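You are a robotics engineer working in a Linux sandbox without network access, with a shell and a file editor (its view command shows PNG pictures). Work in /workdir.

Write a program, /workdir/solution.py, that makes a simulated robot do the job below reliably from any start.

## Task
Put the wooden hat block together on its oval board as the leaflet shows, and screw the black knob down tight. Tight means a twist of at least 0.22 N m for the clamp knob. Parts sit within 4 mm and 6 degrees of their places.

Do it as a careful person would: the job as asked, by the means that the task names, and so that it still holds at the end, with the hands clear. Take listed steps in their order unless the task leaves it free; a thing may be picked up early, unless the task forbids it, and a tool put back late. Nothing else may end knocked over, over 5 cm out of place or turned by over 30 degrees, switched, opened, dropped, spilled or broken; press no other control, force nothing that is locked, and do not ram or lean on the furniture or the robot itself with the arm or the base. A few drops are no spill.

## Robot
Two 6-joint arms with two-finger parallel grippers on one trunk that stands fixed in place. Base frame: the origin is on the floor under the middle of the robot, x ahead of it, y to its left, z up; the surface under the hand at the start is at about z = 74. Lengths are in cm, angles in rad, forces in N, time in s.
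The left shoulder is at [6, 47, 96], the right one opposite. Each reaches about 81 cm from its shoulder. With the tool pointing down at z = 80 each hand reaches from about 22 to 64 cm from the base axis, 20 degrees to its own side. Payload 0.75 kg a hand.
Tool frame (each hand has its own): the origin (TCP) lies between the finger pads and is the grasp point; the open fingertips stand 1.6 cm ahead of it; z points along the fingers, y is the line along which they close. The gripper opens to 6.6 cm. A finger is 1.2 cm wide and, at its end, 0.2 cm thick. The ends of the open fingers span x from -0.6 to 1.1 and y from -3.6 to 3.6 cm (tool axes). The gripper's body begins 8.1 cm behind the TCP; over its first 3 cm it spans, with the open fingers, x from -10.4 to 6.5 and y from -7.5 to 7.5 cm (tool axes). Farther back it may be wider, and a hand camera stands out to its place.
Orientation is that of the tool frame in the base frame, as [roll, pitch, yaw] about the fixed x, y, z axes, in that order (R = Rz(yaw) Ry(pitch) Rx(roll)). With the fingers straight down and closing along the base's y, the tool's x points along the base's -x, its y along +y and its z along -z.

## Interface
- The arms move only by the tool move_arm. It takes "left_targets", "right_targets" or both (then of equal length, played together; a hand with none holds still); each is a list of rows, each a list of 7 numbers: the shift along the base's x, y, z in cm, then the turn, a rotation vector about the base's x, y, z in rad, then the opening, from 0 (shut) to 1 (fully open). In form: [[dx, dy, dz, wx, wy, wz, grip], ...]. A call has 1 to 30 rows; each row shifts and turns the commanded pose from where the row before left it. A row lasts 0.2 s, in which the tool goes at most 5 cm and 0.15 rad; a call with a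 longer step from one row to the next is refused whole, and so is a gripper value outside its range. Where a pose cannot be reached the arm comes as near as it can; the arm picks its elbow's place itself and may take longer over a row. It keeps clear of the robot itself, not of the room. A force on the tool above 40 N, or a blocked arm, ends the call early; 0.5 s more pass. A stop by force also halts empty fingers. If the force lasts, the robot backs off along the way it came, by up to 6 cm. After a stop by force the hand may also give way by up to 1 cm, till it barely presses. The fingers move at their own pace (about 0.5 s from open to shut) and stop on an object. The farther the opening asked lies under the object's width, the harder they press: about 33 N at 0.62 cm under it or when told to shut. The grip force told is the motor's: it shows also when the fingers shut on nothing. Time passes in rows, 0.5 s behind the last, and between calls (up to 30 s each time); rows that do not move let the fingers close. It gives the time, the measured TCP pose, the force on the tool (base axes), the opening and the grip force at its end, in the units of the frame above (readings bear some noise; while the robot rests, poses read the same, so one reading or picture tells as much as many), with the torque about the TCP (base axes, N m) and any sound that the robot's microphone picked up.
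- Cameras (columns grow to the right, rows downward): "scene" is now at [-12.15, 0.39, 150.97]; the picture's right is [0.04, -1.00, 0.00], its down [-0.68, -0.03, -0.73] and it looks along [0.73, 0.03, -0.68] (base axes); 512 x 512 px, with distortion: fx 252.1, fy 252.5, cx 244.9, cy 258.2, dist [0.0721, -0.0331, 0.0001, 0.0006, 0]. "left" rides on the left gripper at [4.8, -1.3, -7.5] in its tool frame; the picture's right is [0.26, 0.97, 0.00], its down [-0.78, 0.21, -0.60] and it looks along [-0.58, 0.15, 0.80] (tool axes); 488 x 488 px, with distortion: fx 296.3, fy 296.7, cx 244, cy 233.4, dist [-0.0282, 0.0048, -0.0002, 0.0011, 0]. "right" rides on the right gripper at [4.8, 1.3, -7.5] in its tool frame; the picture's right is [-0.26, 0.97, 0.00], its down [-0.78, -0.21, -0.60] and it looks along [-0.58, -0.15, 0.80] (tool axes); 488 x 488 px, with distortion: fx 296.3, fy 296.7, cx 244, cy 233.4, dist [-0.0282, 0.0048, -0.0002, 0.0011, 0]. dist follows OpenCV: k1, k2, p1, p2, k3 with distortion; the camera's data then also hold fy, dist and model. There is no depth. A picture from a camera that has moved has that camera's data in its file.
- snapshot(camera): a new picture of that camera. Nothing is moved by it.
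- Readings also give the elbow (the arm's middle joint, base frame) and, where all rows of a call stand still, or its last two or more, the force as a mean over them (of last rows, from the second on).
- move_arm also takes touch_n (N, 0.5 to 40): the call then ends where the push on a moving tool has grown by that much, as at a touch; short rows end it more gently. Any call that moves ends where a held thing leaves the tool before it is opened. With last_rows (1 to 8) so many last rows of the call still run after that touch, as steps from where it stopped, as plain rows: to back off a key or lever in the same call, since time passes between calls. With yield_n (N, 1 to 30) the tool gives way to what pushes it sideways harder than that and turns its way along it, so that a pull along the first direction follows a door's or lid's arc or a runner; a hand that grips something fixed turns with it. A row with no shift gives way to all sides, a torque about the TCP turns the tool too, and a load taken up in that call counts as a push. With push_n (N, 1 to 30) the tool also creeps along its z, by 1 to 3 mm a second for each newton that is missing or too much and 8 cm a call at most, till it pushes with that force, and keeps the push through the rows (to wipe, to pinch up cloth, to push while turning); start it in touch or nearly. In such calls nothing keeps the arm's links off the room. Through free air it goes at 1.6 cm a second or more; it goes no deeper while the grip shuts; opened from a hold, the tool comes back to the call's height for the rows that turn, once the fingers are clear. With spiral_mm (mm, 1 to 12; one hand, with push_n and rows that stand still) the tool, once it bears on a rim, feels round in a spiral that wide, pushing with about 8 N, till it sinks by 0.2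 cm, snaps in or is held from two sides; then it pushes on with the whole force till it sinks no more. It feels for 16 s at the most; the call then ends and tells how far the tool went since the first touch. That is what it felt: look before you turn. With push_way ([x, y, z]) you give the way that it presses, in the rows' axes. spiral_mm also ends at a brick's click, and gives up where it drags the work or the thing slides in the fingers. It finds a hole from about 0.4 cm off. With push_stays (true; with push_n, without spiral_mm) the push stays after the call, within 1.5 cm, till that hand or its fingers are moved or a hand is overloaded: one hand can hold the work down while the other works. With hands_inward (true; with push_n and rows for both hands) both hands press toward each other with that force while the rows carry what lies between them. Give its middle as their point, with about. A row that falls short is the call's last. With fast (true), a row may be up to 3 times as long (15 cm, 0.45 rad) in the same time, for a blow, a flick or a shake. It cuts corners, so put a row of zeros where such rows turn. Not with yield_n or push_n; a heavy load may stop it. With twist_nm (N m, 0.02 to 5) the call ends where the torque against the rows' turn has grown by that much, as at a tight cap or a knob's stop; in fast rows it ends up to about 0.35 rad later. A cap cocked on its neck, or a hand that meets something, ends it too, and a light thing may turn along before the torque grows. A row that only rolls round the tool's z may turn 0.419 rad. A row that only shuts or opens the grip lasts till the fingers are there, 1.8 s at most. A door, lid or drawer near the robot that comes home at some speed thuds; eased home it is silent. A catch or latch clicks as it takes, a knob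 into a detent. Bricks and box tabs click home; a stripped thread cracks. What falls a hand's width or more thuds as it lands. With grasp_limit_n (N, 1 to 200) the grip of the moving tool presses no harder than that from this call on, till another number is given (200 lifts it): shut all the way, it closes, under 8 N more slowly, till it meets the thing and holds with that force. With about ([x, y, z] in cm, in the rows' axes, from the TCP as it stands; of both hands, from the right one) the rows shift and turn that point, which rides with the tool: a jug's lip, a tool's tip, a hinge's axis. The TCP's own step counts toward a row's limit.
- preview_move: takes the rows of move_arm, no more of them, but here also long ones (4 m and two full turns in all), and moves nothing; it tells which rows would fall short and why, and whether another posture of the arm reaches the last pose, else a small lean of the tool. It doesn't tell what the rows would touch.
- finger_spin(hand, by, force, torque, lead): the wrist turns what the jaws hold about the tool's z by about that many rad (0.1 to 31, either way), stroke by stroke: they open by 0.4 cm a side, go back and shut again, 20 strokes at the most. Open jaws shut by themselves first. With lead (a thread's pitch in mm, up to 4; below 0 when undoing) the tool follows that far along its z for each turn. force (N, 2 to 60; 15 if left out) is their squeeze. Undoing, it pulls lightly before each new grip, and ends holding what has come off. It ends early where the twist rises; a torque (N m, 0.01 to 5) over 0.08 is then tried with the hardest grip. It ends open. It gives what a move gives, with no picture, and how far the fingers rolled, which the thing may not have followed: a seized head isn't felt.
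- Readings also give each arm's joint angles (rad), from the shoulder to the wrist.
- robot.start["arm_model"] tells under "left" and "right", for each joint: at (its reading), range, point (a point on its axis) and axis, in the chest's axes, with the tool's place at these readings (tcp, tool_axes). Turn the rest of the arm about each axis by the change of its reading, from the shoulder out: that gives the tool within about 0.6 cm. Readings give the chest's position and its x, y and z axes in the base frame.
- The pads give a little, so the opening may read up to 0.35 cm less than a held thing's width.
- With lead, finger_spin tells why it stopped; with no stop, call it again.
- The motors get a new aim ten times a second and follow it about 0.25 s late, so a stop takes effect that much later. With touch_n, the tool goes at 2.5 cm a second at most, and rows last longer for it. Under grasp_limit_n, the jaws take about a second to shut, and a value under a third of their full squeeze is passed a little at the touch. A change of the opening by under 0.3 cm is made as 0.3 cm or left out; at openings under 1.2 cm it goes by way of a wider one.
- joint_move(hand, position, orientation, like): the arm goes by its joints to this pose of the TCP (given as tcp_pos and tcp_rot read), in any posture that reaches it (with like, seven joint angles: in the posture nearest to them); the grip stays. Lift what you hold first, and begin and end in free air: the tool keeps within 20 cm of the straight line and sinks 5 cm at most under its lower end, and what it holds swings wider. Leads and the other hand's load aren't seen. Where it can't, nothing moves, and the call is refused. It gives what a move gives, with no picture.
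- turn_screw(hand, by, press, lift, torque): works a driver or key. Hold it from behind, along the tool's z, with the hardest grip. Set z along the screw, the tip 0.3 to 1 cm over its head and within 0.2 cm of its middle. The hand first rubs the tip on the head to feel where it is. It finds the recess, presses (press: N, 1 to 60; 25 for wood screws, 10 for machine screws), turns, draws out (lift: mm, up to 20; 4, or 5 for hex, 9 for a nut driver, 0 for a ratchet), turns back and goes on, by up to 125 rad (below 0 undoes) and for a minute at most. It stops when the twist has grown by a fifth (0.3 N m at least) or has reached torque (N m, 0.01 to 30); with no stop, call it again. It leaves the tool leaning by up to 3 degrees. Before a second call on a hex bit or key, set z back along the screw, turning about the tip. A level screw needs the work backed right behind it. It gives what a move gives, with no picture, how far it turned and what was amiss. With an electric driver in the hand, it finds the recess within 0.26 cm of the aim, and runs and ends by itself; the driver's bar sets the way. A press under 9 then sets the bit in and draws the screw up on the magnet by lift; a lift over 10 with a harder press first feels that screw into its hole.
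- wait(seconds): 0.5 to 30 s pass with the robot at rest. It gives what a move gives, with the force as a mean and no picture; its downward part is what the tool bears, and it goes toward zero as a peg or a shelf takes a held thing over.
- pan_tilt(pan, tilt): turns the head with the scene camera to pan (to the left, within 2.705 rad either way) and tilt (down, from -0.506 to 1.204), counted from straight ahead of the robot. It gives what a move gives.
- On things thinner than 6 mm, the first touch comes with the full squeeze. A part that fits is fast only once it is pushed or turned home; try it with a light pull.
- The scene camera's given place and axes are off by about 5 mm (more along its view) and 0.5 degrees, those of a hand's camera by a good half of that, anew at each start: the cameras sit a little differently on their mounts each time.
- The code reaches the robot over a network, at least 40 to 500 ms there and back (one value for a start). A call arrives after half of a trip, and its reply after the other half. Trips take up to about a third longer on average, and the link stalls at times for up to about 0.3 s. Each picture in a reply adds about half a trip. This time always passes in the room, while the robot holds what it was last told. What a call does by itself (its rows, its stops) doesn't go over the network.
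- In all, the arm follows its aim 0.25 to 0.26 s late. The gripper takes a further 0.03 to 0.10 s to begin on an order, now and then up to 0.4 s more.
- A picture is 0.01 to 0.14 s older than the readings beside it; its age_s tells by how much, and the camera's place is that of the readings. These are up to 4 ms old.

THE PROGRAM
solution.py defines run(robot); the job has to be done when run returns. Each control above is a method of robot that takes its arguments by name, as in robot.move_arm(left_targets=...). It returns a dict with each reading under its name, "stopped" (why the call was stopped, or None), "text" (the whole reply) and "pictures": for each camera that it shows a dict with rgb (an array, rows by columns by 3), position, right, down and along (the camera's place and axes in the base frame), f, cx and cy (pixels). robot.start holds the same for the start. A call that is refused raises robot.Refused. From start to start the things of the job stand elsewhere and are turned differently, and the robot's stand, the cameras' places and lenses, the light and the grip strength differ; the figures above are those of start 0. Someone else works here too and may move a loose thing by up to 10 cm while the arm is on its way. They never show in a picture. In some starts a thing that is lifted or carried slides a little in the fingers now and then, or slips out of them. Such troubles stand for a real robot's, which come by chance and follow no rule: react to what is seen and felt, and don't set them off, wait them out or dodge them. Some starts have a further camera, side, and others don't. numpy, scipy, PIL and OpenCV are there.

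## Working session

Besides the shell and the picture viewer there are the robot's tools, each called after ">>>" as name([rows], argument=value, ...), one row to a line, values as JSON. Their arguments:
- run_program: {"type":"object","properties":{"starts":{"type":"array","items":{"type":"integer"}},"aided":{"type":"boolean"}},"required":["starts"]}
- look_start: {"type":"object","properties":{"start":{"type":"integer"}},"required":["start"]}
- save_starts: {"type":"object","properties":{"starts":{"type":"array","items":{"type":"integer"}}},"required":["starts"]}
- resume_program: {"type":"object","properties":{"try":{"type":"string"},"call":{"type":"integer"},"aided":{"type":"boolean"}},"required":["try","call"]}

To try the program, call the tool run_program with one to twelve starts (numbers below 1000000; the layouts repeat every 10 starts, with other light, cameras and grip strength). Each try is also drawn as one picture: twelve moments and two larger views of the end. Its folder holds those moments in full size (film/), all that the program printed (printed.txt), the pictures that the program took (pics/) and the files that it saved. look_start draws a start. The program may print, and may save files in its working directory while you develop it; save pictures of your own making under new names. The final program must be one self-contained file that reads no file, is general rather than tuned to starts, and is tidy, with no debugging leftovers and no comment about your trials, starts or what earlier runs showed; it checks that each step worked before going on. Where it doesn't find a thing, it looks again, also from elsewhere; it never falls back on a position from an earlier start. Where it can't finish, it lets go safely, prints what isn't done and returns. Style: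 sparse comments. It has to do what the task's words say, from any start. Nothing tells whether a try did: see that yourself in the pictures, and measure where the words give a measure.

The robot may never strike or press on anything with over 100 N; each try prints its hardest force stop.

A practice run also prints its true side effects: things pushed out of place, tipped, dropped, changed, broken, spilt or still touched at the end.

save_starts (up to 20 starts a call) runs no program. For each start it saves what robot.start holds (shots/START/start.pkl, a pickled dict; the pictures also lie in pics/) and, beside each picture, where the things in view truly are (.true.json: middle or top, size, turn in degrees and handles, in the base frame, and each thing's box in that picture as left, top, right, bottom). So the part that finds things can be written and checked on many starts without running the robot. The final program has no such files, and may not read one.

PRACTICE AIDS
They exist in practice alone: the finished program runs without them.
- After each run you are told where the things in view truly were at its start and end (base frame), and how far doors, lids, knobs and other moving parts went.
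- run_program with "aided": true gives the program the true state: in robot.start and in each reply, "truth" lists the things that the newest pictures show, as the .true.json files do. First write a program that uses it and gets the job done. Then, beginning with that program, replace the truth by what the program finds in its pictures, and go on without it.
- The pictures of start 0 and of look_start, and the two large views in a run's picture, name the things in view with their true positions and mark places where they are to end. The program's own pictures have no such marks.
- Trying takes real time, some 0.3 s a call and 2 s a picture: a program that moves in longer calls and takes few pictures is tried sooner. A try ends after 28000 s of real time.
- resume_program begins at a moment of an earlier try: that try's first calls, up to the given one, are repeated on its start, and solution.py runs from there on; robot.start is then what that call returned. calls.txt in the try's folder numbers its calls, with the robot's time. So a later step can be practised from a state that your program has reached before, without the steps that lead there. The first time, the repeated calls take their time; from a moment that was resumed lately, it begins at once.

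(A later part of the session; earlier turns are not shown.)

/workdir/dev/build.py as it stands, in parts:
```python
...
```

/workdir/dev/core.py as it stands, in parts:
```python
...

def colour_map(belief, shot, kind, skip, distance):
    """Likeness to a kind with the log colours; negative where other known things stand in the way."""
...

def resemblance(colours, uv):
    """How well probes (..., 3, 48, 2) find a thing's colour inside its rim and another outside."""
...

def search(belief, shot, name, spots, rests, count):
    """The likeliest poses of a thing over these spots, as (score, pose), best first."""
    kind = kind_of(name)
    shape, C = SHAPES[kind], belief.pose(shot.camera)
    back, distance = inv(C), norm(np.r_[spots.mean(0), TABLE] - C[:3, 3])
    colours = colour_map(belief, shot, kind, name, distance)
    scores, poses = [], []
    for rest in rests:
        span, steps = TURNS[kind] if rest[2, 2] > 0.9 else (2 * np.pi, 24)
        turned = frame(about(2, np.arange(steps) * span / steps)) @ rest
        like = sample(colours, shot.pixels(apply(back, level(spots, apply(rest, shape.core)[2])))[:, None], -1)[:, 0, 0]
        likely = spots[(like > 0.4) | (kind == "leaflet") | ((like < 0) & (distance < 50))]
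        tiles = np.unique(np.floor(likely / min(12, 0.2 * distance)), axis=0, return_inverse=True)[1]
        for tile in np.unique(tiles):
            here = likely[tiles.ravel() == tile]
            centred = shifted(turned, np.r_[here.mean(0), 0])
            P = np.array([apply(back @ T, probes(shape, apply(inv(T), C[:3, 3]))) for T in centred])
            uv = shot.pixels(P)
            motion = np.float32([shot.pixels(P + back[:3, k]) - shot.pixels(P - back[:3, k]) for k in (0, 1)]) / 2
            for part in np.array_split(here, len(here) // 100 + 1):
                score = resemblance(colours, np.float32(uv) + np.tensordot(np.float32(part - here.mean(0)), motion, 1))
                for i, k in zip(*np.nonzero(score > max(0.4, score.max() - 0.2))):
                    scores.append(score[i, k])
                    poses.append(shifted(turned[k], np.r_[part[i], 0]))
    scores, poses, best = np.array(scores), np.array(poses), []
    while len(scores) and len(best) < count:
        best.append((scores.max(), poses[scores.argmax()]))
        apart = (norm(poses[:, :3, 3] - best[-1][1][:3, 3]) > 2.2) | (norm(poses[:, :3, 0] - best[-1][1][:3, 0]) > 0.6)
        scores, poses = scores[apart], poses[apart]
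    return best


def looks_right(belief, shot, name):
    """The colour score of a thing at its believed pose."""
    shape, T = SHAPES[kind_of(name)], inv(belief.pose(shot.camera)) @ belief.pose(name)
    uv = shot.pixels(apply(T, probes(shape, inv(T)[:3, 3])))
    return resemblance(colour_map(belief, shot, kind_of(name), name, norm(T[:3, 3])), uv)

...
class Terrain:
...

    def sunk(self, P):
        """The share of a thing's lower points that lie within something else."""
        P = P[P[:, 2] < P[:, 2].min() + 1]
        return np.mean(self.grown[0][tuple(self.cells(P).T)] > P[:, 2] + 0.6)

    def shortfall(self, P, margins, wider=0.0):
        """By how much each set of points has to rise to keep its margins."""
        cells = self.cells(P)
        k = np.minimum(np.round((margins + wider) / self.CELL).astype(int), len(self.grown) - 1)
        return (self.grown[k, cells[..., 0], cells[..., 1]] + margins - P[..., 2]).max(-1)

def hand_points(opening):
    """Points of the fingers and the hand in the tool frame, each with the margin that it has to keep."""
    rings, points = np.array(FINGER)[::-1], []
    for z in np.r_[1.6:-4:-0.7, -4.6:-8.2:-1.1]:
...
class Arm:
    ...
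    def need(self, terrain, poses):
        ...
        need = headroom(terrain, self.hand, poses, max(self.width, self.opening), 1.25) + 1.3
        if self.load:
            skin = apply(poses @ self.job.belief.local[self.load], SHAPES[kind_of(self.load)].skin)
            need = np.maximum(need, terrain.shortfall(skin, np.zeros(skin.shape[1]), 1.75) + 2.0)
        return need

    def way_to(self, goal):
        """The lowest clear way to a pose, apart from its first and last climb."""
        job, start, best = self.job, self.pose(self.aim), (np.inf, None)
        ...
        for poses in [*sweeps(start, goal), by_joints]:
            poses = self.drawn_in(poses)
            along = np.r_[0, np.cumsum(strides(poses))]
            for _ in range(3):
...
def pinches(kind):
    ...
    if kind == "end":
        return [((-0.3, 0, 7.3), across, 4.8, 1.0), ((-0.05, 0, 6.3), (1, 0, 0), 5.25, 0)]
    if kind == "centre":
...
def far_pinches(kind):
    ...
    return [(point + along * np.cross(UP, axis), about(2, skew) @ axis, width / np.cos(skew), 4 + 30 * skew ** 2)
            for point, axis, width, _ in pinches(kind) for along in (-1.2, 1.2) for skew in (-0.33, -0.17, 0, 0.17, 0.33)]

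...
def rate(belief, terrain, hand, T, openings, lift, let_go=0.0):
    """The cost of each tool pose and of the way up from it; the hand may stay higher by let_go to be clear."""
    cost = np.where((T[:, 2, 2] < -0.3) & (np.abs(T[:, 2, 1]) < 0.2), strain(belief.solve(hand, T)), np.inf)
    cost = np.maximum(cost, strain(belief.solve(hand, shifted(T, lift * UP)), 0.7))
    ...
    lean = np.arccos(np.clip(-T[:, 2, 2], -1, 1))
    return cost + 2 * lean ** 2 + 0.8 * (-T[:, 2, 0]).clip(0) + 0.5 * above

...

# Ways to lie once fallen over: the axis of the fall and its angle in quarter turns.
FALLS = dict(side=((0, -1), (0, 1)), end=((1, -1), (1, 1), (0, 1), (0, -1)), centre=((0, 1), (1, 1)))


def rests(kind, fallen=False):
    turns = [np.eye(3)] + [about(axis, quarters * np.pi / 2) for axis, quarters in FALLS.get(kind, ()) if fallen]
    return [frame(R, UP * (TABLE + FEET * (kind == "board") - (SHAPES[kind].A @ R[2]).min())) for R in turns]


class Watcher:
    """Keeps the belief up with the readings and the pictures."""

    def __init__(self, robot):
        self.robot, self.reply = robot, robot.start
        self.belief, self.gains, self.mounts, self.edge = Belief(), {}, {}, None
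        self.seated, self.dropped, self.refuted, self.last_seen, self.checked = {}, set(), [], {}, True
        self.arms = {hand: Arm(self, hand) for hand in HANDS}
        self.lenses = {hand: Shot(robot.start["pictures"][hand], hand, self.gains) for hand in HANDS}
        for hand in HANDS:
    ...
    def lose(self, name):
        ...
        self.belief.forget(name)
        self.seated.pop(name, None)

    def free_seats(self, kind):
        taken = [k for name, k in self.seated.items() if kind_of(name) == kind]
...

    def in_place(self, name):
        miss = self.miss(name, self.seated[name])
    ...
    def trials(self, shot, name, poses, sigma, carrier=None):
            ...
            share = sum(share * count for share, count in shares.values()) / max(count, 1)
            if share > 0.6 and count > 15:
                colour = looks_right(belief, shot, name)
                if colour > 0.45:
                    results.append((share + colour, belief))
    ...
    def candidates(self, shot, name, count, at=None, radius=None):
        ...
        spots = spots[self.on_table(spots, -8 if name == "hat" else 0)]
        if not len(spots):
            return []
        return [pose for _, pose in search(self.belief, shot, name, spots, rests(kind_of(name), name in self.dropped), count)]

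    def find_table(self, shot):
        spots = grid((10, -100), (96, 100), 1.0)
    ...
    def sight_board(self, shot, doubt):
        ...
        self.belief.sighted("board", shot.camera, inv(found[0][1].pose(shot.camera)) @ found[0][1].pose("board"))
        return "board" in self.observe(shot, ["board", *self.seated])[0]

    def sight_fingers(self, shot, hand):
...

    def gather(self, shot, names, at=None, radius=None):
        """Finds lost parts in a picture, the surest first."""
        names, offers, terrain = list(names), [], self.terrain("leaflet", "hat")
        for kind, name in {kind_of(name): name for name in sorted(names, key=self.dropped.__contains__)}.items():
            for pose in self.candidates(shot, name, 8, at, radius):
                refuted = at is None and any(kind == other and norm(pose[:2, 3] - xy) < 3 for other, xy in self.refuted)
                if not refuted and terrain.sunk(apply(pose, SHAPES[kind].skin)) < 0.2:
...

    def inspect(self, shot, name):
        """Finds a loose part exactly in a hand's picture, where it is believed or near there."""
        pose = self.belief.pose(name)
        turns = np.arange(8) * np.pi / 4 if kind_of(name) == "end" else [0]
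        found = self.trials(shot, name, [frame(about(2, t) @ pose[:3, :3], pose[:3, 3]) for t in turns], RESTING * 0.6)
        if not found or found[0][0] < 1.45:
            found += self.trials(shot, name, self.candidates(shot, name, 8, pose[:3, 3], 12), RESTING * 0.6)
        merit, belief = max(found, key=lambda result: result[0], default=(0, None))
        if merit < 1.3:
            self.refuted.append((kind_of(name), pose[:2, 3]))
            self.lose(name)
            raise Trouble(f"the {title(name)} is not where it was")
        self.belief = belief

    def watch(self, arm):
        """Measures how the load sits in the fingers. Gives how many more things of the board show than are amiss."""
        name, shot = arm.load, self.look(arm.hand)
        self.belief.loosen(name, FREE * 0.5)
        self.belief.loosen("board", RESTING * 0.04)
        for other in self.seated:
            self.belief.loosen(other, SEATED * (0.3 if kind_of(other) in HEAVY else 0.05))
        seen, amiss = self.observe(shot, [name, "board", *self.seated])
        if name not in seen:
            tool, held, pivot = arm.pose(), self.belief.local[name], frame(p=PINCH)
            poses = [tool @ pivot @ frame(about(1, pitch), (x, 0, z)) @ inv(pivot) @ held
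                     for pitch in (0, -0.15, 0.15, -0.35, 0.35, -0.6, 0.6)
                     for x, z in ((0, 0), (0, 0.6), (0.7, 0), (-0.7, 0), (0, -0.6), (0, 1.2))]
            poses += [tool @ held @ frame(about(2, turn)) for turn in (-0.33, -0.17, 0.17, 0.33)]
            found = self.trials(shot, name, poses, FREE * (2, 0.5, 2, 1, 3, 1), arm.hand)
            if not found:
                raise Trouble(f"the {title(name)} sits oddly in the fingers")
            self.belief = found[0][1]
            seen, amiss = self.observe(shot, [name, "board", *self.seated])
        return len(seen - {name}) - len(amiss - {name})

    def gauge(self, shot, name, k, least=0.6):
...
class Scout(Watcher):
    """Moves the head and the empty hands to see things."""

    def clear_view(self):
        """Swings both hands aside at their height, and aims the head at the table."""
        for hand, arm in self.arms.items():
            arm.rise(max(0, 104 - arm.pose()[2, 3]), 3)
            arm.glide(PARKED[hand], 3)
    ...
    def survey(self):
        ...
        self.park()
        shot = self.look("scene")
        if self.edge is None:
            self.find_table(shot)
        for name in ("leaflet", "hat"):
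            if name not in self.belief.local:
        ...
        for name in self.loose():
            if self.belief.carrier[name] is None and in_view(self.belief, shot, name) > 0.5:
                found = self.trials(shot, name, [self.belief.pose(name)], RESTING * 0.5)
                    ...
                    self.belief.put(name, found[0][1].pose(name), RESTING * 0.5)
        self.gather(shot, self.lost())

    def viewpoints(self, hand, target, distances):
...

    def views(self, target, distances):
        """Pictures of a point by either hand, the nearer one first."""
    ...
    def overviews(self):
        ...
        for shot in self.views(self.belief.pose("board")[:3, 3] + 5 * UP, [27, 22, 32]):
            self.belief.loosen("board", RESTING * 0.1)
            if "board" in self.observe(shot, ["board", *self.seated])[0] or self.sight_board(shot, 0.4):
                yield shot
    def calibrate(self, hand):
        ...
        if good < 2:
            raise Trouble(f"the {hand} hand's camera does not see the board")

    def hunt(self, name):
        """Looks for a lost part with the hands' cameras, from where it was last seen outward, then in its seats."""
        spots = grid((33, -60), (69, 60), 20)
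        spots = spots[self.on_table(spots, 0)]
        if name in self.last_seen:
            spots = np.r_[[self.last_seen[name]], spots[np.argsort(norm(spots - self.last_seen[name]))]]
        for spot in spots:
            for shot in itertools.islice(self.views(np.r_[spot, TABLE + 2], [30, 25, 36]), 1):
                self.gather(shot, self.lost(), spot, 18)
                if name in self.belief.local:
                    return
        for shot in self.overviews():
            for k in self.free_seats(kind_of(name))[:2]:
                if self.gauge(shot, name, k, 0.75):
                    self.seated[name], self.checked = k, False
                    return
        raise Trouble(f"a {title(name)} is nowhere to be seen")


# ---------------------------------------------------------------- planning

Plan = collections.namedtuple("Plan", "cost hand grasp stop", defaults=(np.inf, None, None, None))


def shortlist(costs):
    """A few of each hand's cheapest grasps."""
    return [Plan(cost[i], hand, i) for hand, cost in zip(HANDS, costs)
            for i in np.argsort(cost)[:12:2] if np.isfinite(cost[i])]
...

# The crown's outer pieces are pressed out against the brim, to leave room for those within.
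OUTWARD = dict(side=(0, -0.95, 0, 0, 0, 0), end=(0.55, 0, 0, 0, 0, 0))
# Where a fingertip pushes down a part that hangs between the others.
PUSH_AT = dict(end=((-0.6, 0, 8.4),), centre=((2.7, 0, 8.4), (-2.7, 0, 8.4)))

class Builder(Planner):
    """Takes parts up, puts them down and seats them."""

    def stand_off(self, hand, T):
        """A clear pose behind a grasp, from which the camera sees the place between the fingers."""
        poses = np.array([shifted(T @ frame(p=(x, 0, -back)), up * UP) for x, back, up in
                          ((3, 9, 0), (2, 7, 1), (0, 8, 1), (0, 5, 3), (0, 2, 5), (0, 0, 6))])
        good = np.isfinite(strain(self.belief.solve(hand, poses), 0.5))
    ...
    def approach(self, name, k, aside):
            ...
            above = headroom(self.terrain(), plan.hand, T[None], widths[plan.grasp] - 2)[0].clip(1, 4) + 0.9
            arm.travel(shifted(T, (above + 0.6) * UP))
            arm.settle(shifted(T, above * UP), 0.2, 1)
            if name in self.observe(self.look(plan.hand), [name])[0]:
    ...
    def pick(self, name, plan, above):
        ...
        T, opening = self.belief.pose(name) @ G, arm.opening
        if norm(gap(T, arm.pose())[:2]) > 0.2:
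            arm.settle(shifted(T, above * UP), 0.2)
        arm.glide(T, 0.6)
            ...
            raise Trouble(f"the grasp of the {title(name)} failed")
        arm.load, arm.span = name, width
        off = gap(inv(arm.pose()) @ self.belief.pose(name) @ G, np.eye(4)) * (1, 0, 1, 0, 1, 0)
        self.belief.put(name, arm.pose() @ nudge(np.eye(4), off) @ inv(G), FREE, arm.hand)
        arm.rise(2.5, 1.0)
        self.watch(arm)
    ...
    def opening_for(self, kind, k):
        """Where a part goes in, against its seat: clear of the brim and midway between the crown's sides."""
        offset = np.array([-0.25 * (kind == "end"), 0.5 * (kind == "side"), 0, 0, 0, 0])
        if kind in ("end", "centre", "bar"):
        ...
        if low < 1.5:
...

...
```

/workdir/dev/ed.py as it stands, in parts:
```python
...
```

```bash
cd /workdir/dev; cp -r src old/src_029; cat > /tmp/e.py <<'EOF'
import sys; sys.path.insert(0,'/workdir/dev')
from ed import *
# ---- vision
between(V,'def colour_map','def resemblance','''def colour_map(belief, shot, kind, skip, distance, fresh=None):
    """Likeness to a kind with the log colours. Other known things mask it out, or weigh it by fresh if that is given."""
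    image = cv2.GaussianBlur(shot.image, (0, 0), max(0.4, 0.12 * shot.f[0] / distance))
    like = cv2.GaussianBlur(likeness(image, kind), (0, 0), max(0.4, 0.25 * shot.f[0] / distance))
    back, known, masked = inv(belief.pose(shot.camera)), np.zeros(like.shape, bool), np.zeros(like.shape, bool)
    for name in bodies(belief):
        if skip not in (name, belief.carrier[name]):
            area = shot.silhouette(SHAPES[kind_of(name)], back @ belief.pose(name)) > 0
            if fresh is not None and belief.carrier[name] not in HANDS:
                known |= area
            elif name not in ("board", "leaflet", "hat"):
                masked |= area
    like = np.where(masked, -1, like if fresh is None else like * np.where(known, fresh, 1))
    return np.dstack([like, np.log(image + 8)]).astype(np.float32)


def changes(shot, before):
    """How far each pixel differs from an earlier picture of the same view, from 0 to 1."""
    change = cv2.GaussianBlur(np.log((shot.image + 8) / (before.image + 8)), (0, 0), 0.8)
    return ramp(norm(change - np.median(change, (0, 1))), 0.04, 0.2)


''')
sub(V,'''    scores, poses, best = np.array(scores), np.array(poses), []
    while len(scores) and len(best) < count:
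        best.append((scores.max(), poses[scores.argmax()]))
        apart = (norm(poses[:, :3, 3] - best[-1][1][:3, 3]) > 2.2) | (norm(poses[:, :3, 0] - best[-1][1][:3, 0]) > 0.6)
        scores, poses = scores[apart], poses[apart]
    return best
''','''    return distinct(np.array(poses), np.array(scores), count, 2.2, 0.6)


def distinct(poses, scores, count, shift, turn):
    """The best poses that differ by at least this shift or turn."""
    best = []
    while len(scores) and len(best) < count:
        best.append(poses[scores.argmax()])
        apart = (norm(poses[:, :3, 3] - best[-1][:3, 3]) > shift) | (norm(poses[:, :3, :3] - best[-1][:3, :3]).max(1) > turn)
        scores, poses = scores[apart], poses[apart]
    return best


def appearance(shot, colours, shape, poses):
    """The colour scores of a shape at many poses in the camera's frame."""
    eyes = -np.einsum("nij,ni->nj", poses[:, :3, :3], poses[:, :3, 3])
    _, first, which = np.unique(np.round(unit(eyes - shape.core) / 0.14), axis=0, return_index=True, return_inverse=True)
    P = np.array([probes(shape, eye).reshape(-1, 3) for eye in eyes[first]])
    batches = np.array_split(np.arange(len(poses)), len(poses) // 2000 + 1)
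    return np.concatenate([resemblance(colours, shot.pixels(apply(poses[k], P[which.ravel()[k]])).reshape(len(k), 3, -1, 2))
                           for k in batches])
''')
between(V,'def search','    kind = kind_of(name)\n    shape, C','''def search(belief, shot, name, spots, count):
    """The likeliest poses of a thing that stands on the table at one of these spots, best first."""
''')
between(V,'    scores, poses = [], []\n','    return distinct(','''    span, steps = TURNS[kind]
    turned = frame(about(2, np.arange(steps) * span / steps), UP * (TABLE + FEET * (kind == "board")))
    like = sample(colours, shot.pixels(apply(back, level(spots, TABLE + shape.core[2])))[:, None], -1)[:, 0, 0]
    likely = spots[(like > 0.4) | (kind == "leaflet") | ((like < 0) & (distance < 50))]
    tiles = np.unique(np.floor(likely / min(12, 0.2 * distance)), axis=0, return_inverse=True)[1]
    scores, poses = [], []
    for tile in np.unique(tiles):
        here = likely[tiles.ravel() == tile]
        centred = shifted(turned, np.r_[here.mean(0), 0])
        P = np.array([apply(back @ T, probes(shape, apply(inv(T), C[:3, 3]))) for T in centred])
        uv = shot.pixels(P)
        motion = np.float32([shot.pixels(P + back[:3, k]) - shot.pixels(P - back[:3, k]) for k in (0, 1)]) / 2
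        for part in np.array_split(here, len(here) // 100 + 1):
            score = resemblance(colours, np.float32(uv) + np.tensordot(np.float32(part - here.mean(0)), motion, 1))
            for i, k in zip(*np.nonzero(score > max(0.4, score.max() - 0.2))):
                scores.append(score[i, k])
                poses.append(shifted(turned[k], np.r_[part[i], 0]))
''')
between(V,'    shape, T = SHAPES[kind_of(name)], inv(belief.pose(shot.camera)) @ belief.pose(name)\n    uv = shot.pixels(apply(T, probes','name, norm(T[:3, 3])), uv)','''    T = inv(belief.pose(shot.camera)) @ belief.pose(name)
    colours = colour_map(belief, shot, kind_of(name), name, norm(T[:3, 3]))
    return appearance(shot, colours, SHAPES[kind_of(name)], T[None])[0]XX''')
sub(V,'XXname, norm(T[:3, 3])), uv)','')
# ---- motion
sub(M,'''    def sunk(self, P):''','''    def height(self, P, margin=0.0):
        cells = self.cells(P)
        k = np.minimum(np.round(np.divide(margin, self.CELL)).astype(int), len(self.grown) - 1)
        return self.grown[k, cells[..., 0], cells[..., 1]]

    def sunk(self, P):''')
sub(M,"np.mean(self.grown[0][tuple(self.cells(P).T)] > P[:, 2] + 0.6)","np.mean(self.height(P) > P[:, 2] + 0.6)")
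between(M,'''        cells = self.cells(P)
        k = np.minimum(np.round((margins''','\n\ndef hand_points','''        return (self.height(P, margins + wider) + margins - P[..., 2]).max(-1)

    def bear(self, shape, R, xy):
        """The poses that a shape tips into when it is laid down so turned, with its core over these spots."""
        P, R = np.float32(shape.skin[::len(shape.skin) // 60 + 1] - shape.core), np.float32(R)
        for step in (*np.geomspace(0.25, 0.03, 9), 0):
            W = P @ R.swapaxes(1, 2)
            depth = self.height(0.93 * W[..., :2] + xy[:, None]) - W[..., 2]
            load = np.exp((depth - depth.max(1, keepdims=True)) / 0.25)
            lever = np.einsum("nm,nmk->nk", load / load.sum(1, keepdims=True), W)
            torque = np.cross(lever, UP)
            R = np.float32(Rotation.from_rotvec(step * torque / norm(torque).clip(2)[:, None]).as_matrix()) @ R
        return frame(R, np.c_[xy, depth.max(1)] - R @ shape.core)
''')
sub(M,'''            poses = self.drawn_in(poses)
            along''','''            if self.load:
                poses[:, 2, 3] = min(start[2, 3], goal[2, 3])
            poses = self.drawn_in(poses)
            along''')
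sub(M,'''"""The lowest clear way to a pose, apart from its first and last climb."""''','''"""The lowest clear way to a pose, apart from its first and last climb; a load climbs only where it must."""''')
sub(M,'''        return [((-0.3, 0, 7.3), across, 4.8, 1.0), ((-0.05, 0, 6.3), (1, 0, 0), 5.25, 0)]''',
'''        return [((-0.3, 0, 7.3), across, 4.8, 1.0)] + [((-0.05, y, z), (1, 0, 0), 5.25, 0.4 * y * y + 1.5 * (z - 6.3))
                                                       for y in (0, -1.2, 1.2) for z in (6.3, 7.1)]''')
sub(M,'''            for point, axis, width, _ in pinches(kind) for along''','''            for point, axis, width, _ in pinches(kind)[:2 if kind == "end" else 3] for along''')
sub(M,"(np.abs(T[:, 2, 1]) < 0.2)","(np.abs(T[:, 2, 1]) < 0.65)")
sub(M,"    return cost + 2 * lean ** 2 + 0.8 * (-T[:, 2, 0]).clip(0) + 0.5 * above","    return cost + 2 * lean ** 2 + 3 * T[:, 2, 1] ** 2 + 0.8 * (-T[:, 2, 0]).clip(0) + 0.6 * above ** 2")
# ---- job
between(J,'# Ways to lie once fallen over','class Watcher','''# Ways to lie once fallen over: the axis of the fall and its angle in quarter turns.
FALLS = dict(side=((0, -1), (0, 1)), end=((1, -1), (1, 1), (0, 1), (0, -1)), centre=((0, 1), (1, 1)),
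             knob=((0, 0.41), (0, 2)))


def attitudes(kind):
    """Every way that a part may stand or lie on a level top, in steps of its turn."""
    span, steps = TURNS[kind]
    fallen = [about(2, np.arange(24) * np.pi / 12) @ about(axis, quarters * np.pi / 2) for axis, quarters in FALLS.get(kind, ())]
    return np.vstack([about(2, np.arange(steps) * span / steps), *fallen])


''')
sub(J,"        self.seated, self.dropped, self.refuted, self.last_seen, self.checked = {}, set(), [], {}, True\n",
"        self.seated, self.dropped, self.refuted, self.last_seen, self.checked = {}, set(), [], {}, True\n        self.scene = self.scene_before = None\n")
sub(J,'''            if share > 0.6 and count > 15:
                colour = looks_right(belief, shot, name)
''','''            if share > 0.6 and count > 15:
                colour = 0.6 if name in self.dropped else looks_right(belief, shot, name)
''')
between(J,'''        if not len(spots):
            return []
        return [pose for''','    def find_table','''        return search(self.belief, shot, name, spots, count) if len(spots) else []

    def landings(self, name, shots, at, radius, count):
        """Poses that a part may have come to rest in near a point, on the table or on other things, by these pictures."""
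        shape, terrain, spots = SHAPES[kind_of(name)], self.terrain(name), disc(at, radius, 0.9)
        spots, maps, likely = spots[self.on_table(spots, 0)], [], 0
        if not len(spots):
            return []
        for shot in shots:
            back = inv(self.belief.pose(shot.camera))
            fresh = 0.15 + 0.85 * changes(shot, self.scene_before) if shot is self.scene else 0.55
            colours = colour_map(self.belief, shot, kind_of(name), name, norm(apply(back, np.r_[at[:2], TABLE])), fresh)
            P = np.array([np.c_[spots, terrain.height(spots, margin) + shape.core[2] / 2 + 0.7] for margin in (0, 3)])
            likely += sample(cv2.blur(colours[..., 0], (5, 5)), shot.pixels(apply(back, P)), 0).max(0)
            maps.append((shot, colours, back))
        spots, R = spots[np.argsort(-likely)[:250]], attitudes(kind_of(name))
        poses = terrain.bear(shape, np.tile(R, (len(spots), 1, 1)), np.repeat(spots, len(R), 0))
        scores = np.prod([0.15 + appearance(shot, colours, shape, back @ poses) for shot, colours, back in maps], 0)
        return distinct(poses, scores, count, 1.3, 0.3)

''')
sub(J,"for kind, name in {kind_of(name): name for name in sorted(names, key=self.dropped.__contains__)}.items():","for kind, name in {kind_of(name): name for name in names}.items():")
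sub(J,'''    def gather(self, shot, names, at=None, radius=None):
        """Finds lost parts in a picture, the surest first."""
        names, offers, terrain = list(names), [], self.terrain("leaflet", "hat")''','''    def gather(self, shot):
        """Finds lost parts that stand on the table, the surest first."""
        names, offers = [name for name in self.lost() if name not in self.dropped], []
        terrain = self.terrain("leaflet", "hat")''')
sub(J,'''            for pose in self.candidates(shot, name, 8, at, radius):
                refuted = at is None and any(''','''            for pose in self.candidates(shot, name, 8):
                refuted = any(''')
between(J,'    def inspect(','    def watch(','''    def inspect(self, shot, name):
        """Finds a loose part exactly in a hand's picture, where it is believed or near there."""
        pose, fallen = self.belief.pose(name), name in self.dropped
        turns = np.arange(8) * np.pi / 4 if kind_of(name) == "end" and not fallen else [0]
        found = self.trials(shot, name, [frame(about(2, t) @ pose[:3, :3], pose[:3, 3]) for t in turns],
                            FREE * 2 if fallen else RESTING * 0.6)
        if not fallen and (not found or found[0][0] < 1.45):
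            found += self.trials(shot, name, self.candidates(shot, name, 8, pose[:3, 3], 12), RESTING * 0.6)
        merit, belief = max(found, key=lambda result: result[0], default=(0, None))
        if merit < 1.3:
            self.refuted.append((kind_of(name), pose[:2, 3]))
            self.lose(name)
            raise Trouble(f"the {title(name)} is not where it was")
        self.belief = belief

    def spot(self, shot, name, at):
        """Finds a part in any attitude near a point, in a hand's picture. Gives whether it did."""
        kind = kind_of(name)
        self.observe(shot, ["board", *self.seated])
        found = self.trials(shot, name, self.landings(name, [self.scene, shot], at, 16, 30), FREE * 4)
        if not found or found[0][0] < 1.38:
            return False
        self.belief = found[0][1]
        pose, k = self.belief.pose(name), self.nearest_seat(name)
        if norm(self.miss(name, k)[:2]) < 0.6 and norm(self.miss(name, k)[3:]) < 0.15:
            self.belief.put(name, pose, SETTLING, "board")
            self.seated[name], self.checked = k, False
            self.dropped.discard(name)
        elif pose[2, 2] > 0.997 and pose[2, 3] < TABLE + 0.8:
            upright = frame(about(2, np.arctan2(pose[1, 0], pose[0, 0])), np.r_[pose[:2, 3], TABLE])
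            self.belief.put(name, upright, RESTING * 0.6)
            self.dropped.discard(name)
        return True

''')
sub(J,"        kind = kind_of(name)\n        self.observe(shot, [\"board\", *self.seated])\n        found","        self.observe(shot, [\"board\", *self.seated])\n        found")
sub(J,'''    def in_place(self, name):''','''    def nearest_seat(self, name):
        return min(self.free_seats(kind_of(name)), key=lambda k: norm(self.miss(name, k)))

    def in_place(self, name):''')
sub(J,'''        shot = self.look("scene")
        if self.edge is None:
            self.find_table(shot)
''','''        shot = self.scene = self.look("scene")
        if self.edge is None:
            self.find_table(shot)
        if self.scene_before is None or self.checked and not self.dropped:
            self.scene_before = shot
''')
sub(J,"            if self.belief.carrier[name] is None and in_view(","            if self.belief.carrier[name] is None and name not in self.dropped and in_view(")
sub(J,"        self.gather(shot, self.lost())\n","        self.gather(shot)\n")
between(J,'    def views(','            self.belief.loosen("board", RESTING * 0.1)\n            if "board" in','''    def views(self, target, distances, focus=None):
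        """Pictures of a point by either hand, the nearer one first, from where a part in focus shows well."""
        for hand in sorted(HANDS, key=lambda hand: norm(self.arms[hand].pose()[:3, 3] - target)):
            arm, (T, cost) = self.arms[hand], self.viewpoints(hand, target, distances)
            if len(T):
                cost += 0.3 * norm(arm.solve(T) - arm.aim) + 0.3 * self.chance.random(len(T))
                if focus in self.belief.local:
                    T, cost = (values[np.argsort(cost)[:90:3]] for values in (T, cost))
                    cost -= [8 * in_view(self.belief.posed(hand, q), self.lenses[hand], focus) for q in arm.solve(T)]
                self.work_with(hand).opening = OPEN
                arm.travel(T[cost.argmin()])
                yield self.look(hand)

    def overviews(self, focus=None):
        """Pictures in which the board has been found."""
        for shot in self.views(self.belief.pose("board")[:3, 3] + 5 * UP, [27, 22, 32], focus):
''')
sub(J,'''    """Moves the head and the empty hands to see things."""
''','''    """Moves the head and the empty hands to see things."""

    def __init__(self, robot):
        super().__init__(robot)
        self.calibrated, self.hunted, self.chance = set(), set(), np.random.default_rng(0)
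''')
sub(J,'''            raise Trouble(f"the {hand} hand's camera does not see the board")
''','''            raise Trouble(f"the {hand} hand's camera does not see the board")
        self.calibrated.add(hand)
''')
between(J,'    def hunt(','        raise Trouble(f"a {title(name)} is nowhere','''    def hunt(self, name):
        """Looks for a lost part with the hands' cameras: where the head's camera suggests, in its seats, and all round."""
        self.hunted.add(name)
        self.dropped.add(name)
        last = self.last_seen.get(name, self.belief.pose("board")[:2, 3])
        for guess in self.landings(name, [self.scene], last, 22 if name in self.last_seen else 70, 1):
            self.belief.put(name, guess, FREE)
            try:
                for shot in self.views(apply(guess, SHAPES[kind_of(name)].core), [27, 22, 32], name):
                    if self.spot(shot, name, guess[:2, 3]):
                        return
            except Trouble:
                self.belief.forget(name)
                raise
            self.belief.forget(name)
        for shot in self.overviews():
            for k in self.free_seats(kind_of(name))[:2]:
                if self.gauge(shot, name, k, 0.75):
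                    self.seated[name], self.checked = k, False
                    return self.dropped.discard(name)
        spots = grid((33, -60), (69, 60), 20)
        spots = np.r_[[last], spots[self.on_table(spots, 0)]]
        for at in spots[np.argsort(norm(spots - last))]:
            for shot in itertools.islice(self.views(np.r_[at, TABLE + 2], [30, 25, 36]), 1):
                if self.spot(shot, name, at):
                    return
''')
sub(J,'''    """Takes parts up, puts them down and seats them."""
''','''    """Takes parts up, puts them down and seats them."""

    def __init__(self, robot):
        super().__init__(robot)
        self.faults, self.mended, self.twist = set(), collections.Counter(), 0.0
''')
sub(J,'''        self.calibrated, self.faults, self.mended = set(), set(), collections.Counter()
        self.suspect, self.twist = None, 0.0
''','''        self.suspect = None
''')
sub(J,'''            arm.travel(shifted(T, (above + 0.6) * UP))
            arm.settle(shifted(T, above * UP), 0.2, 1)''','''            arm.travel(over(T, above + 0.6))
            arm.settle(over(T, above), 0.2, 1)''')
sub(J,'''        if norm(gap(T, arm.pose())[:2]) > 0.2:
            arm.settle(shifted(T, above * UP), 0.2)''','''        if norm(gap(over(T, above), arm.pose())[:2]) > 0.2:
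            arm.settle(over(T, above), 0.2)''')
sub(J,'''

class Builder(Planner):''','''

def over(T, height):
    """A tool pose raised within the plane of its pads."""
    return shifted(T, height * unit(UP - T[2, 1] * T[:3, 1]))


class Builder(Planner):''')
sub(J,"        arm.load, arm.span = name, width\n","        arm.load, arm.span = name, width\n        self.dropped.discard(name)\n        self.hunted.discard(name)\n")
sub(J,'''        offset = np.array([-0.25 * (kind == "end"), 0.5 * (kind == "side"), 0, 0, 0, 0])
''','''        offset = np.r_[CLEAR_OF_BRIM.get(kind, (0, 0)), 0, 0, 0, 0].astype(float)
''')
sub(J,'''# The crown's outer pieces are pressed out against the brim, to leave room for those within.
''','''# Pieces go in a little clear of the brim; the crown's are then pressed out against it, to leave room within.
CLEAR_OF_BRIM = dict(short=(0.08, 0), side=(0, 0.5), end=(-0.2, 0))
''')
sub(J,"        if low < 1.5:\n","        if low < 1.85:\n")
between(J,'''        attempts = [(0, 0, 0), (0, 0, 0), (1, 0, 0)''','''        else:
            raise Trouble(f"the {title(name)} does not go in")''','''        away = 0
        for x, y, cant in ATTEMPTS.get(kind, ATTEMPTS[None]):
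            aside = np.array([0.12 * x, 0.12 * y * (away or 1), 0, 0, 0, 0])
            if self.enter(arm, k, aside, cant) and (name == KNOB or self.lower(arm, k, aside)):
                break
            away = away or np.sign(self.miss(name, k)[3])
            arm.rise(max(1.0, ENTRY[kind] + 1.5 - self.miss(name, k)[2]), 0.8)
            self.watch(arm)
''')
sub(J,'''# Where a fingertip pushes''','''# Tries at a seat: steps along it, steps away from the side that caught, and cant.
ATTEMPTS = {None: [(0, 0, 0), (0, 0, 0), (1, 0, 0), (-1, 0, 0), (0, 1, 0), (0, -1, 0)],
            "short": [(0, 0, 0), (0.5, 1, 0), (0, 0, 0), (0.5, -1, 0), (-1, 0, 0), (1, 0, 0)],
            "end": [(0, 0, 0), (0, 0, 0), (0, 0, 1), (0, 0, -1), (0, 0, 0)]}
# Where a fingertip pushes''')
between(J,'        doubtful, missing = set(self.seated), None','        self.checked, self.faults = True, doubtful','''        doubtful, missing = set(self.seated), None
        for shot in self.overviews(suspect):
            amiss = self.observe(shot, ["board", *self.seated])[1] | {suspect}
            unseen = {name for name in doubtful & amiss if not self.gauge(shot, name, self.seated[name])}
            missing = unseen if missing is None else missing & unseen
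            doubtful = {name for name in doubtful if name in missing or not self.in_place(name)}
            if not doubtful:
                break
        if missing is None:
            raise Trouble("the hands' cameras do not see the board")
''')
sub(J,"                k = min(self.free_seats(kind_of(name)), key=lambda k: norm(self.miss(name, k)))\n","                k = self.nearest_seat(name)\n")
between(J,'        if len(self.calibrated) < 2:','        elif not self.checked:','''        unsought = [name for name in self.lost() if name not in self.hunted]
        if len(self.calibrated) < 2:
            for hand in sorted(set(HANDS) - self.calibrated):
                self.calibrate(hand)
            self.checked = True
        elif unsought:
            self.hunt(unsought[0])
''')
sub(J,"        self.seated.pop(name, None)\n","        self.seated.pop(name, None)\n        self.hunted.discard(name)\n")
sub(J,"        self.scene = self.scene_before = None\n","        self.scene, self.scene_before, self.hunted = None, None, set()\n")
sub(J,"self.calibrated, self.hunted, self.chance = set(), set(), np","self.calibrated, self.chance = set(), np")
sub(J,"        self.dropped.discard(name)\n        self.hunted.discard(name)\n","        self.dropped.discard(name)\n")
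EOF
python /tmp/e.py && python build.py && grep -n "rests\|\.gather(" src/*.py *.py | grep -v "^core" | head; cat plansim.py | head -30; cat dtools.py | head -40
```

```text
src/4_job.py:364:        self.gather(shot)
import sys; sys.path.insert(0,'/workdir/dev')
from logv import *
def world(start,rng=None):
    st=pickle.load(open(f'/workdir/shots/{start}/start.pkl','rb'))
    class R: Refused=Exception
    R.start=st; job=Job(R); 
    things={}
    for s in (start,start+10,start+20):
        for f in glob.glob(f'/workdir/shots/{s}/pics/*.true.json'):
            d=json.load(open(f)); d=d['things'] if isinstance(d,dict) else d
            for t in d:
                if t['name'] in NAMES and s==start or t['name'] in NAMES and not any(k[0]==t['name'] and norm(np.subtract(k[1:],t['centre'][:2]))<4 for k in things):
                    if not any(k[0]==t['name'] and norm(np.subtract(k[1:],t['centre'][:2]))<4 for k in things): things[(t['name'],*t['centre'][:2])]=t
    cnt={}
    for kind,T in truth_poses(things.values()):
        cnt[kind]=cnt.get(kind,0)+1
        if kind=='board': T[2,3]=74.2
        job.belief.put(kind if kind in('board','leaflet') else f'{kind} {cnt[kind]}',T,RESTING)
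    by=job.belief.pose('board')[1,3]
    job.belief.put('leaflet',shifted(job.belief.pose('leaflet'),(1.2,0,0)) if 'leaflet' in job.belief.local else frame(about(2,-np.pi/2),(81,by,74)),RESTING)
    job.belief.put('hat',frame(p=(81,by+43,74)),RESTING)
    job.edge=np.array([(-1,0,24),(1,0,-90),(0,1,-66),(0,-1,-50.)])
    return job
def yaw(T): return np.degrees(np.arctan2(T[1,0],T[0,0]))
if __name__=='__main__':
  for start in map(int,sys.argv[1:]):
    job=world(start); B=job.belief.pose('board'); out=[]; t=time.time()
    for kind in SEATS:
        n=0
        while sum(kind_of(x)==kind for x in job.seated)<(2 if kind in PAIRS else 1):
import sys; sys.path.insert(0,'/workdir/dev')
import pickle,time,glob,json
from core import *
from sheet import sheet, snaps
np.set_printoptions(precision=3,suppress=True,linewidth=200)
NAMES={'block board':'board','long brim piece':'long','short brim piece':'short','crown side piece':'side','crown end piece':'end','centre block':'centre','dark crease bar':'bar','clamp knob':'knob','leaflet':'leaflet'}
def truth_poses(things): return [(NAMES[t['name']],frame(about(2,np.radians(t['yaw'])),[t['centre'][0],t['centre'][1],t['foot_top_z'][0]])) for t in things if t['name'] in NAMES]
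def overlay(belief,shot,names=None,scale=2,gamma=.8,crop=None):
    im=cv2.resize((255*(shot.image.clip(0,255)/255.)**gamma).astype(np.uint8),None,fx=scale,fy=scale,interpolation=cv2.INTER_CUBIC)
    back=inv(belief.pose(shot.camera)); poses={n:back@belief.pose(n) for n in bodies(belief)}
    for n in names or poses:
        c=contour(shot,SHAPES[kind_of(n)],poses[n],[(SHAPES[kind_of(o)],p,-.03) for o,p in poses.items() if o!=n])
        for p in c['uv']:
            q=((p+.5)*scale-.5)*16; cv2.circle(im,(int(q[0]),int(q[1])),int(5*scale+3),(0,255,255),-1,cv2.LINE_AA,4)
    if crop: im=im[int(crop[1]*scale):int(crop[3]*scale),int(crop[0]*scale):int(crop[2]*scale)]
    return im
```

```bash
cd /workdir/dev; cat > /tmp/e.py <<'EOF'
import sys; sys.path.insert(0,'/workdir/dev')
from ed import *
sub(J,'''        found = self.trials(shot, name, self.landings(name, [self.scene, shot], at, 16, 30), FREE * 4)
        if not found or found[0][0] < 1.38:
            return False
        self.belief = found[0][1]
''','''        shape, terrain = SHAPES[kind_of(name)], self.terrain(name, "leaflet", "hat")
        found = [belief for merit, belief in self.trials(shot, name, self.landings(name, [self.scene, shot], at, 16, 30), FREE * 4)
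                 if merit > 1.38 and terrain.sunk(apply(belief.pose(name), 0.85 * shape.skin + 0.15 * shape.core)) < 0.3]
        if not found:
            return False
        self.belief = found[0]
''')
between(D,'def _pack(v):','def _checkpoint','''def _pack(v):
    if isinstance(v,Shot): return {'__shot__':{**v.__dict__,'image':cv2.imencode('.jpg',(v.image*.8+.5).clip(0,255).astype(np.uint8),[1,97,cv2.IMWRITE_JPEG_SAMPLING_FACTOR,cv2.IMWRITE_JPEG_SAMPLING_FACTOR_444])[1]}}
    if type(v) is dict: return {k:_pack(x) for k,x in v.items()}
    if type(v) in (list,tuple): return type(v)(_pack(x) for x in v)
    return v
def _unpack(v):
    if type(v) is dict and '__shot__' in v:
        s=Shot.__new__(Shot); s.__dict__.update(v['__shot__']); s.image=cv2.imdecode(s.image,1).astype(np.float32)/np.float32(.8); return s
    if type(v) is dict: return {k:_unpack(x) for k,x in v.items()}
    if type(v) in (list,tuple): return type(v)(_unpack(x) for x in v)
    return v
def _dump(s,file,**more):
    d={**s.__dict__,'robot':None,'reply':{k:v for k,v in s.reply.items() if k!='pictures'},'belief':s.belief.__dict__,
       'arms':{h:{k:v for k,v in a.__dict__.items() if k!='job'} for h,a in s.arms.items()},**more}
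    d['lenses']={h:copy.copy(x) for h,x in s.lenses.items()}
    for x in d['lenses'].values(): x.image=x.image[:8,:8]
    try: _pk.dump(_pack(d),open(file%_S['n'],'wb'))
    except Exception as e: _p('NO CHECKPOINT',e)
def _core(s,name):
    if name not in s.belief.local: return ''
    T=s.belief.pose(name); P=apply(T,SHAPES[kind_of(name)].A)
    return 'core %s tilt %.0f yaw %.0f'%(((P.min(0)+P.max(0))/2).round(1),np.degrees(np.arccos(np.clip(T[2,2],-1,1))),np.degrees(np.arctan2(T[1,0],T[0,0])))
def _trs(s,name):
    ts=[t for t in (_S['truth'] or []) if _NAMES.get(t['name'])==kind_of(name)]
    return ' '.join('T%s tilt %s yaw %s'%(t['centre'],t.get('tilt'),t['yaw']) for t in ts)
_wrap(Job,'spot',lambda s,r,shot,name,at:(_keep(s,shot,'spot'),_p('SPOT',name,r,_core(s,name),_trs(s,name))),lambda s,shot,name,at:_dump(s,'sp_%d.pkl',args=(shot,name,at),truth=_S['truth']))
''')
between(D,'def _checkpoint','_wrap(Job,\'advance\'','''def _checkpoint(s,*a):
    _S['job']=s; _dump(s,'cp_%d.pkl'); _p('CHECKPOINT',a,'real %.0f'%(_tm.time()-_S['t0']))
''')
sub('/workdir/dev/logv.py',"s.image=s.image.astype(np.float32); return s","s.image=s.image.astype(np.float32) if s.image.ndim==3 else cv2.imdecode(s.image,1).astype(np.float32)/np.float32(.8); return s")
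sub('/workdir/dev/logv.py',"def job_at(run,n):\n    d='/workdir/runs/'+run; cps=sorted(int(f.split('cp_')[1][:-4]) for f in glob.glob(d+'/cp_*.pkl'))","def job_at(run,n,pre='cp_'):\n    d='/workdir/runs/'+run; cps=sorted(int(f.split(pre)[1][:-4]) for f in glob.glob(d+'/'+pre+'*.pkl'))")
sub('/workdir/dev/logv.py',"f'{d}/cp_{c}.pkl'","f'{d}/{pre}{c}.pkl'")
EOF
python /tmp/e.py; cat > x_drop.py <<'EOF'
_RNG=np.random.default_rng()
_DROP=dict(p=dict(long=.35,short=.35,side=.35,end=.4,centre=.5,bar=.7,knob=.7),armed=False,n=0,max=7)
def _armdrop(s,r,name,*a):
    _DROP['armed']=_DROP['n']<_DROP['max'] and _RNG.random()<_DROP['p'][kind_of(name)]*(.4 if _DROP.get('last')==name else 1)
_wrap(Job,'pick',_armdrop)
_play=Arm.play
def _dplay(s,path,halting=False,**o):
    if s.load and _DROP['armed'] and len(path)>12 and any(f.name=='travel' for f in _tb.extract_stack()):
        _DROP['armed']=False; _DROP['n']+=1; _DROP['last']=s.load
        k=int(len(path)*_RNG.uniform(.35,1)); _play(s,path[:k-2],halting)
        s.opening=min(OPEN,s.span+.5); _play(s,path[k-2:k+1],halting); _p('DROPPED',s.load,k,len(path),_xy(s.belief.pose(s.load)))
        s.opening=0; _play(s,[s.aim]*4); return 'dropped'
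    return _play(s,path,halting,**o)
Arm.play=_dplay
def _notight(s): s.twist=.5
Job.tighten=_notight
EOF
python build.py dbg x_drop.py; python smoke.py | head -3; timeout 550 python mock.py 0 3 7 2>&1 | tail -12
```

```text
4 END t 0 real 0 cpu 1
ok smoke end
['log.txt', 'cp_0.pkl', 'log.pkl']    0    0.0 CHECKPOINT () real 0
0 robot 10s looks 20 cpu 0s FAIL []
3 robot 10s looks 20 cpu 0s FAIL []
7 robot 10s looks 20 cpu 0s FAIL []
```

```bash
cd /workdir/dev; sed -i 's/job.calibrate=lambda h:None/job.calibrate=job.calibrated.add/' mock.py; (timeout 550 python mock.py 0 1 2 3 4 2>&1 | tail -12 | cut -c1-300) & (timeout 550 python mock.py 5 6 7 8 9 2>&1 | tail -12| cut -c1-300); wait
```

```text
5 robot 627s looks 129 cpu 37s OK ['end 2(69 6)>(41 -19)', 'side 2(60 -19)>(32 -4)', 'end 1(66 34)>(49 28)', 'centre 1(61 -36)>(32 -7)', 'l/18']
6 robot 532s looks 109 cpu 16s OK ['l/41']
7 robot 595s looks 119 cpu 22s OK ['short 1(40 25)>(35 13)', 'side 2(68 -31)>(55 -28)', 'r/17']
8 robot 630s looks 119 cpu 30s OK ['short 2(51 -8)>(35 -4)', 'centre 1(45 -28)>(32 -4)', 'l/41']
9 robot 657s looks 129 cpu 35s OK ['long 2(36 -21)>(35 -10)', 'side 2(68 -27)>(38 -10)', 'end 2(65 -5)>(35 1)', 'centre 1(49 -9)>(35 -1)', 'l/41']
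0 robot 688s looks 129 cpu 33s OK ['short 2(41 -19)>(38 -13)', 'side 2(52 -21)>(41 -10)', 'end 2(62 -12)>(38 -7)', 'centre 1(41 -42)>(32 -4)', 'l/41']
1 robot 551s looks 114 cpu 31s OK ['end 1(64 10)>(44 22)', 'r/17']
2 robot 597s looks 114 cpu 24s OK ['end 2(71 -26)>(58 -19)', 'l/41']
3 robot 635s looks 124 cpu 32s OK ['side 1(63 35)>(61 40)', 'end 1(70 21)>(44 25)', 'centre 1(54 -43)>(32 -10)', 'l/17']
4 robot 546s looks 114 cpu 29s OK ['end 1(58 19)>(52 19)', 'r/17']
```

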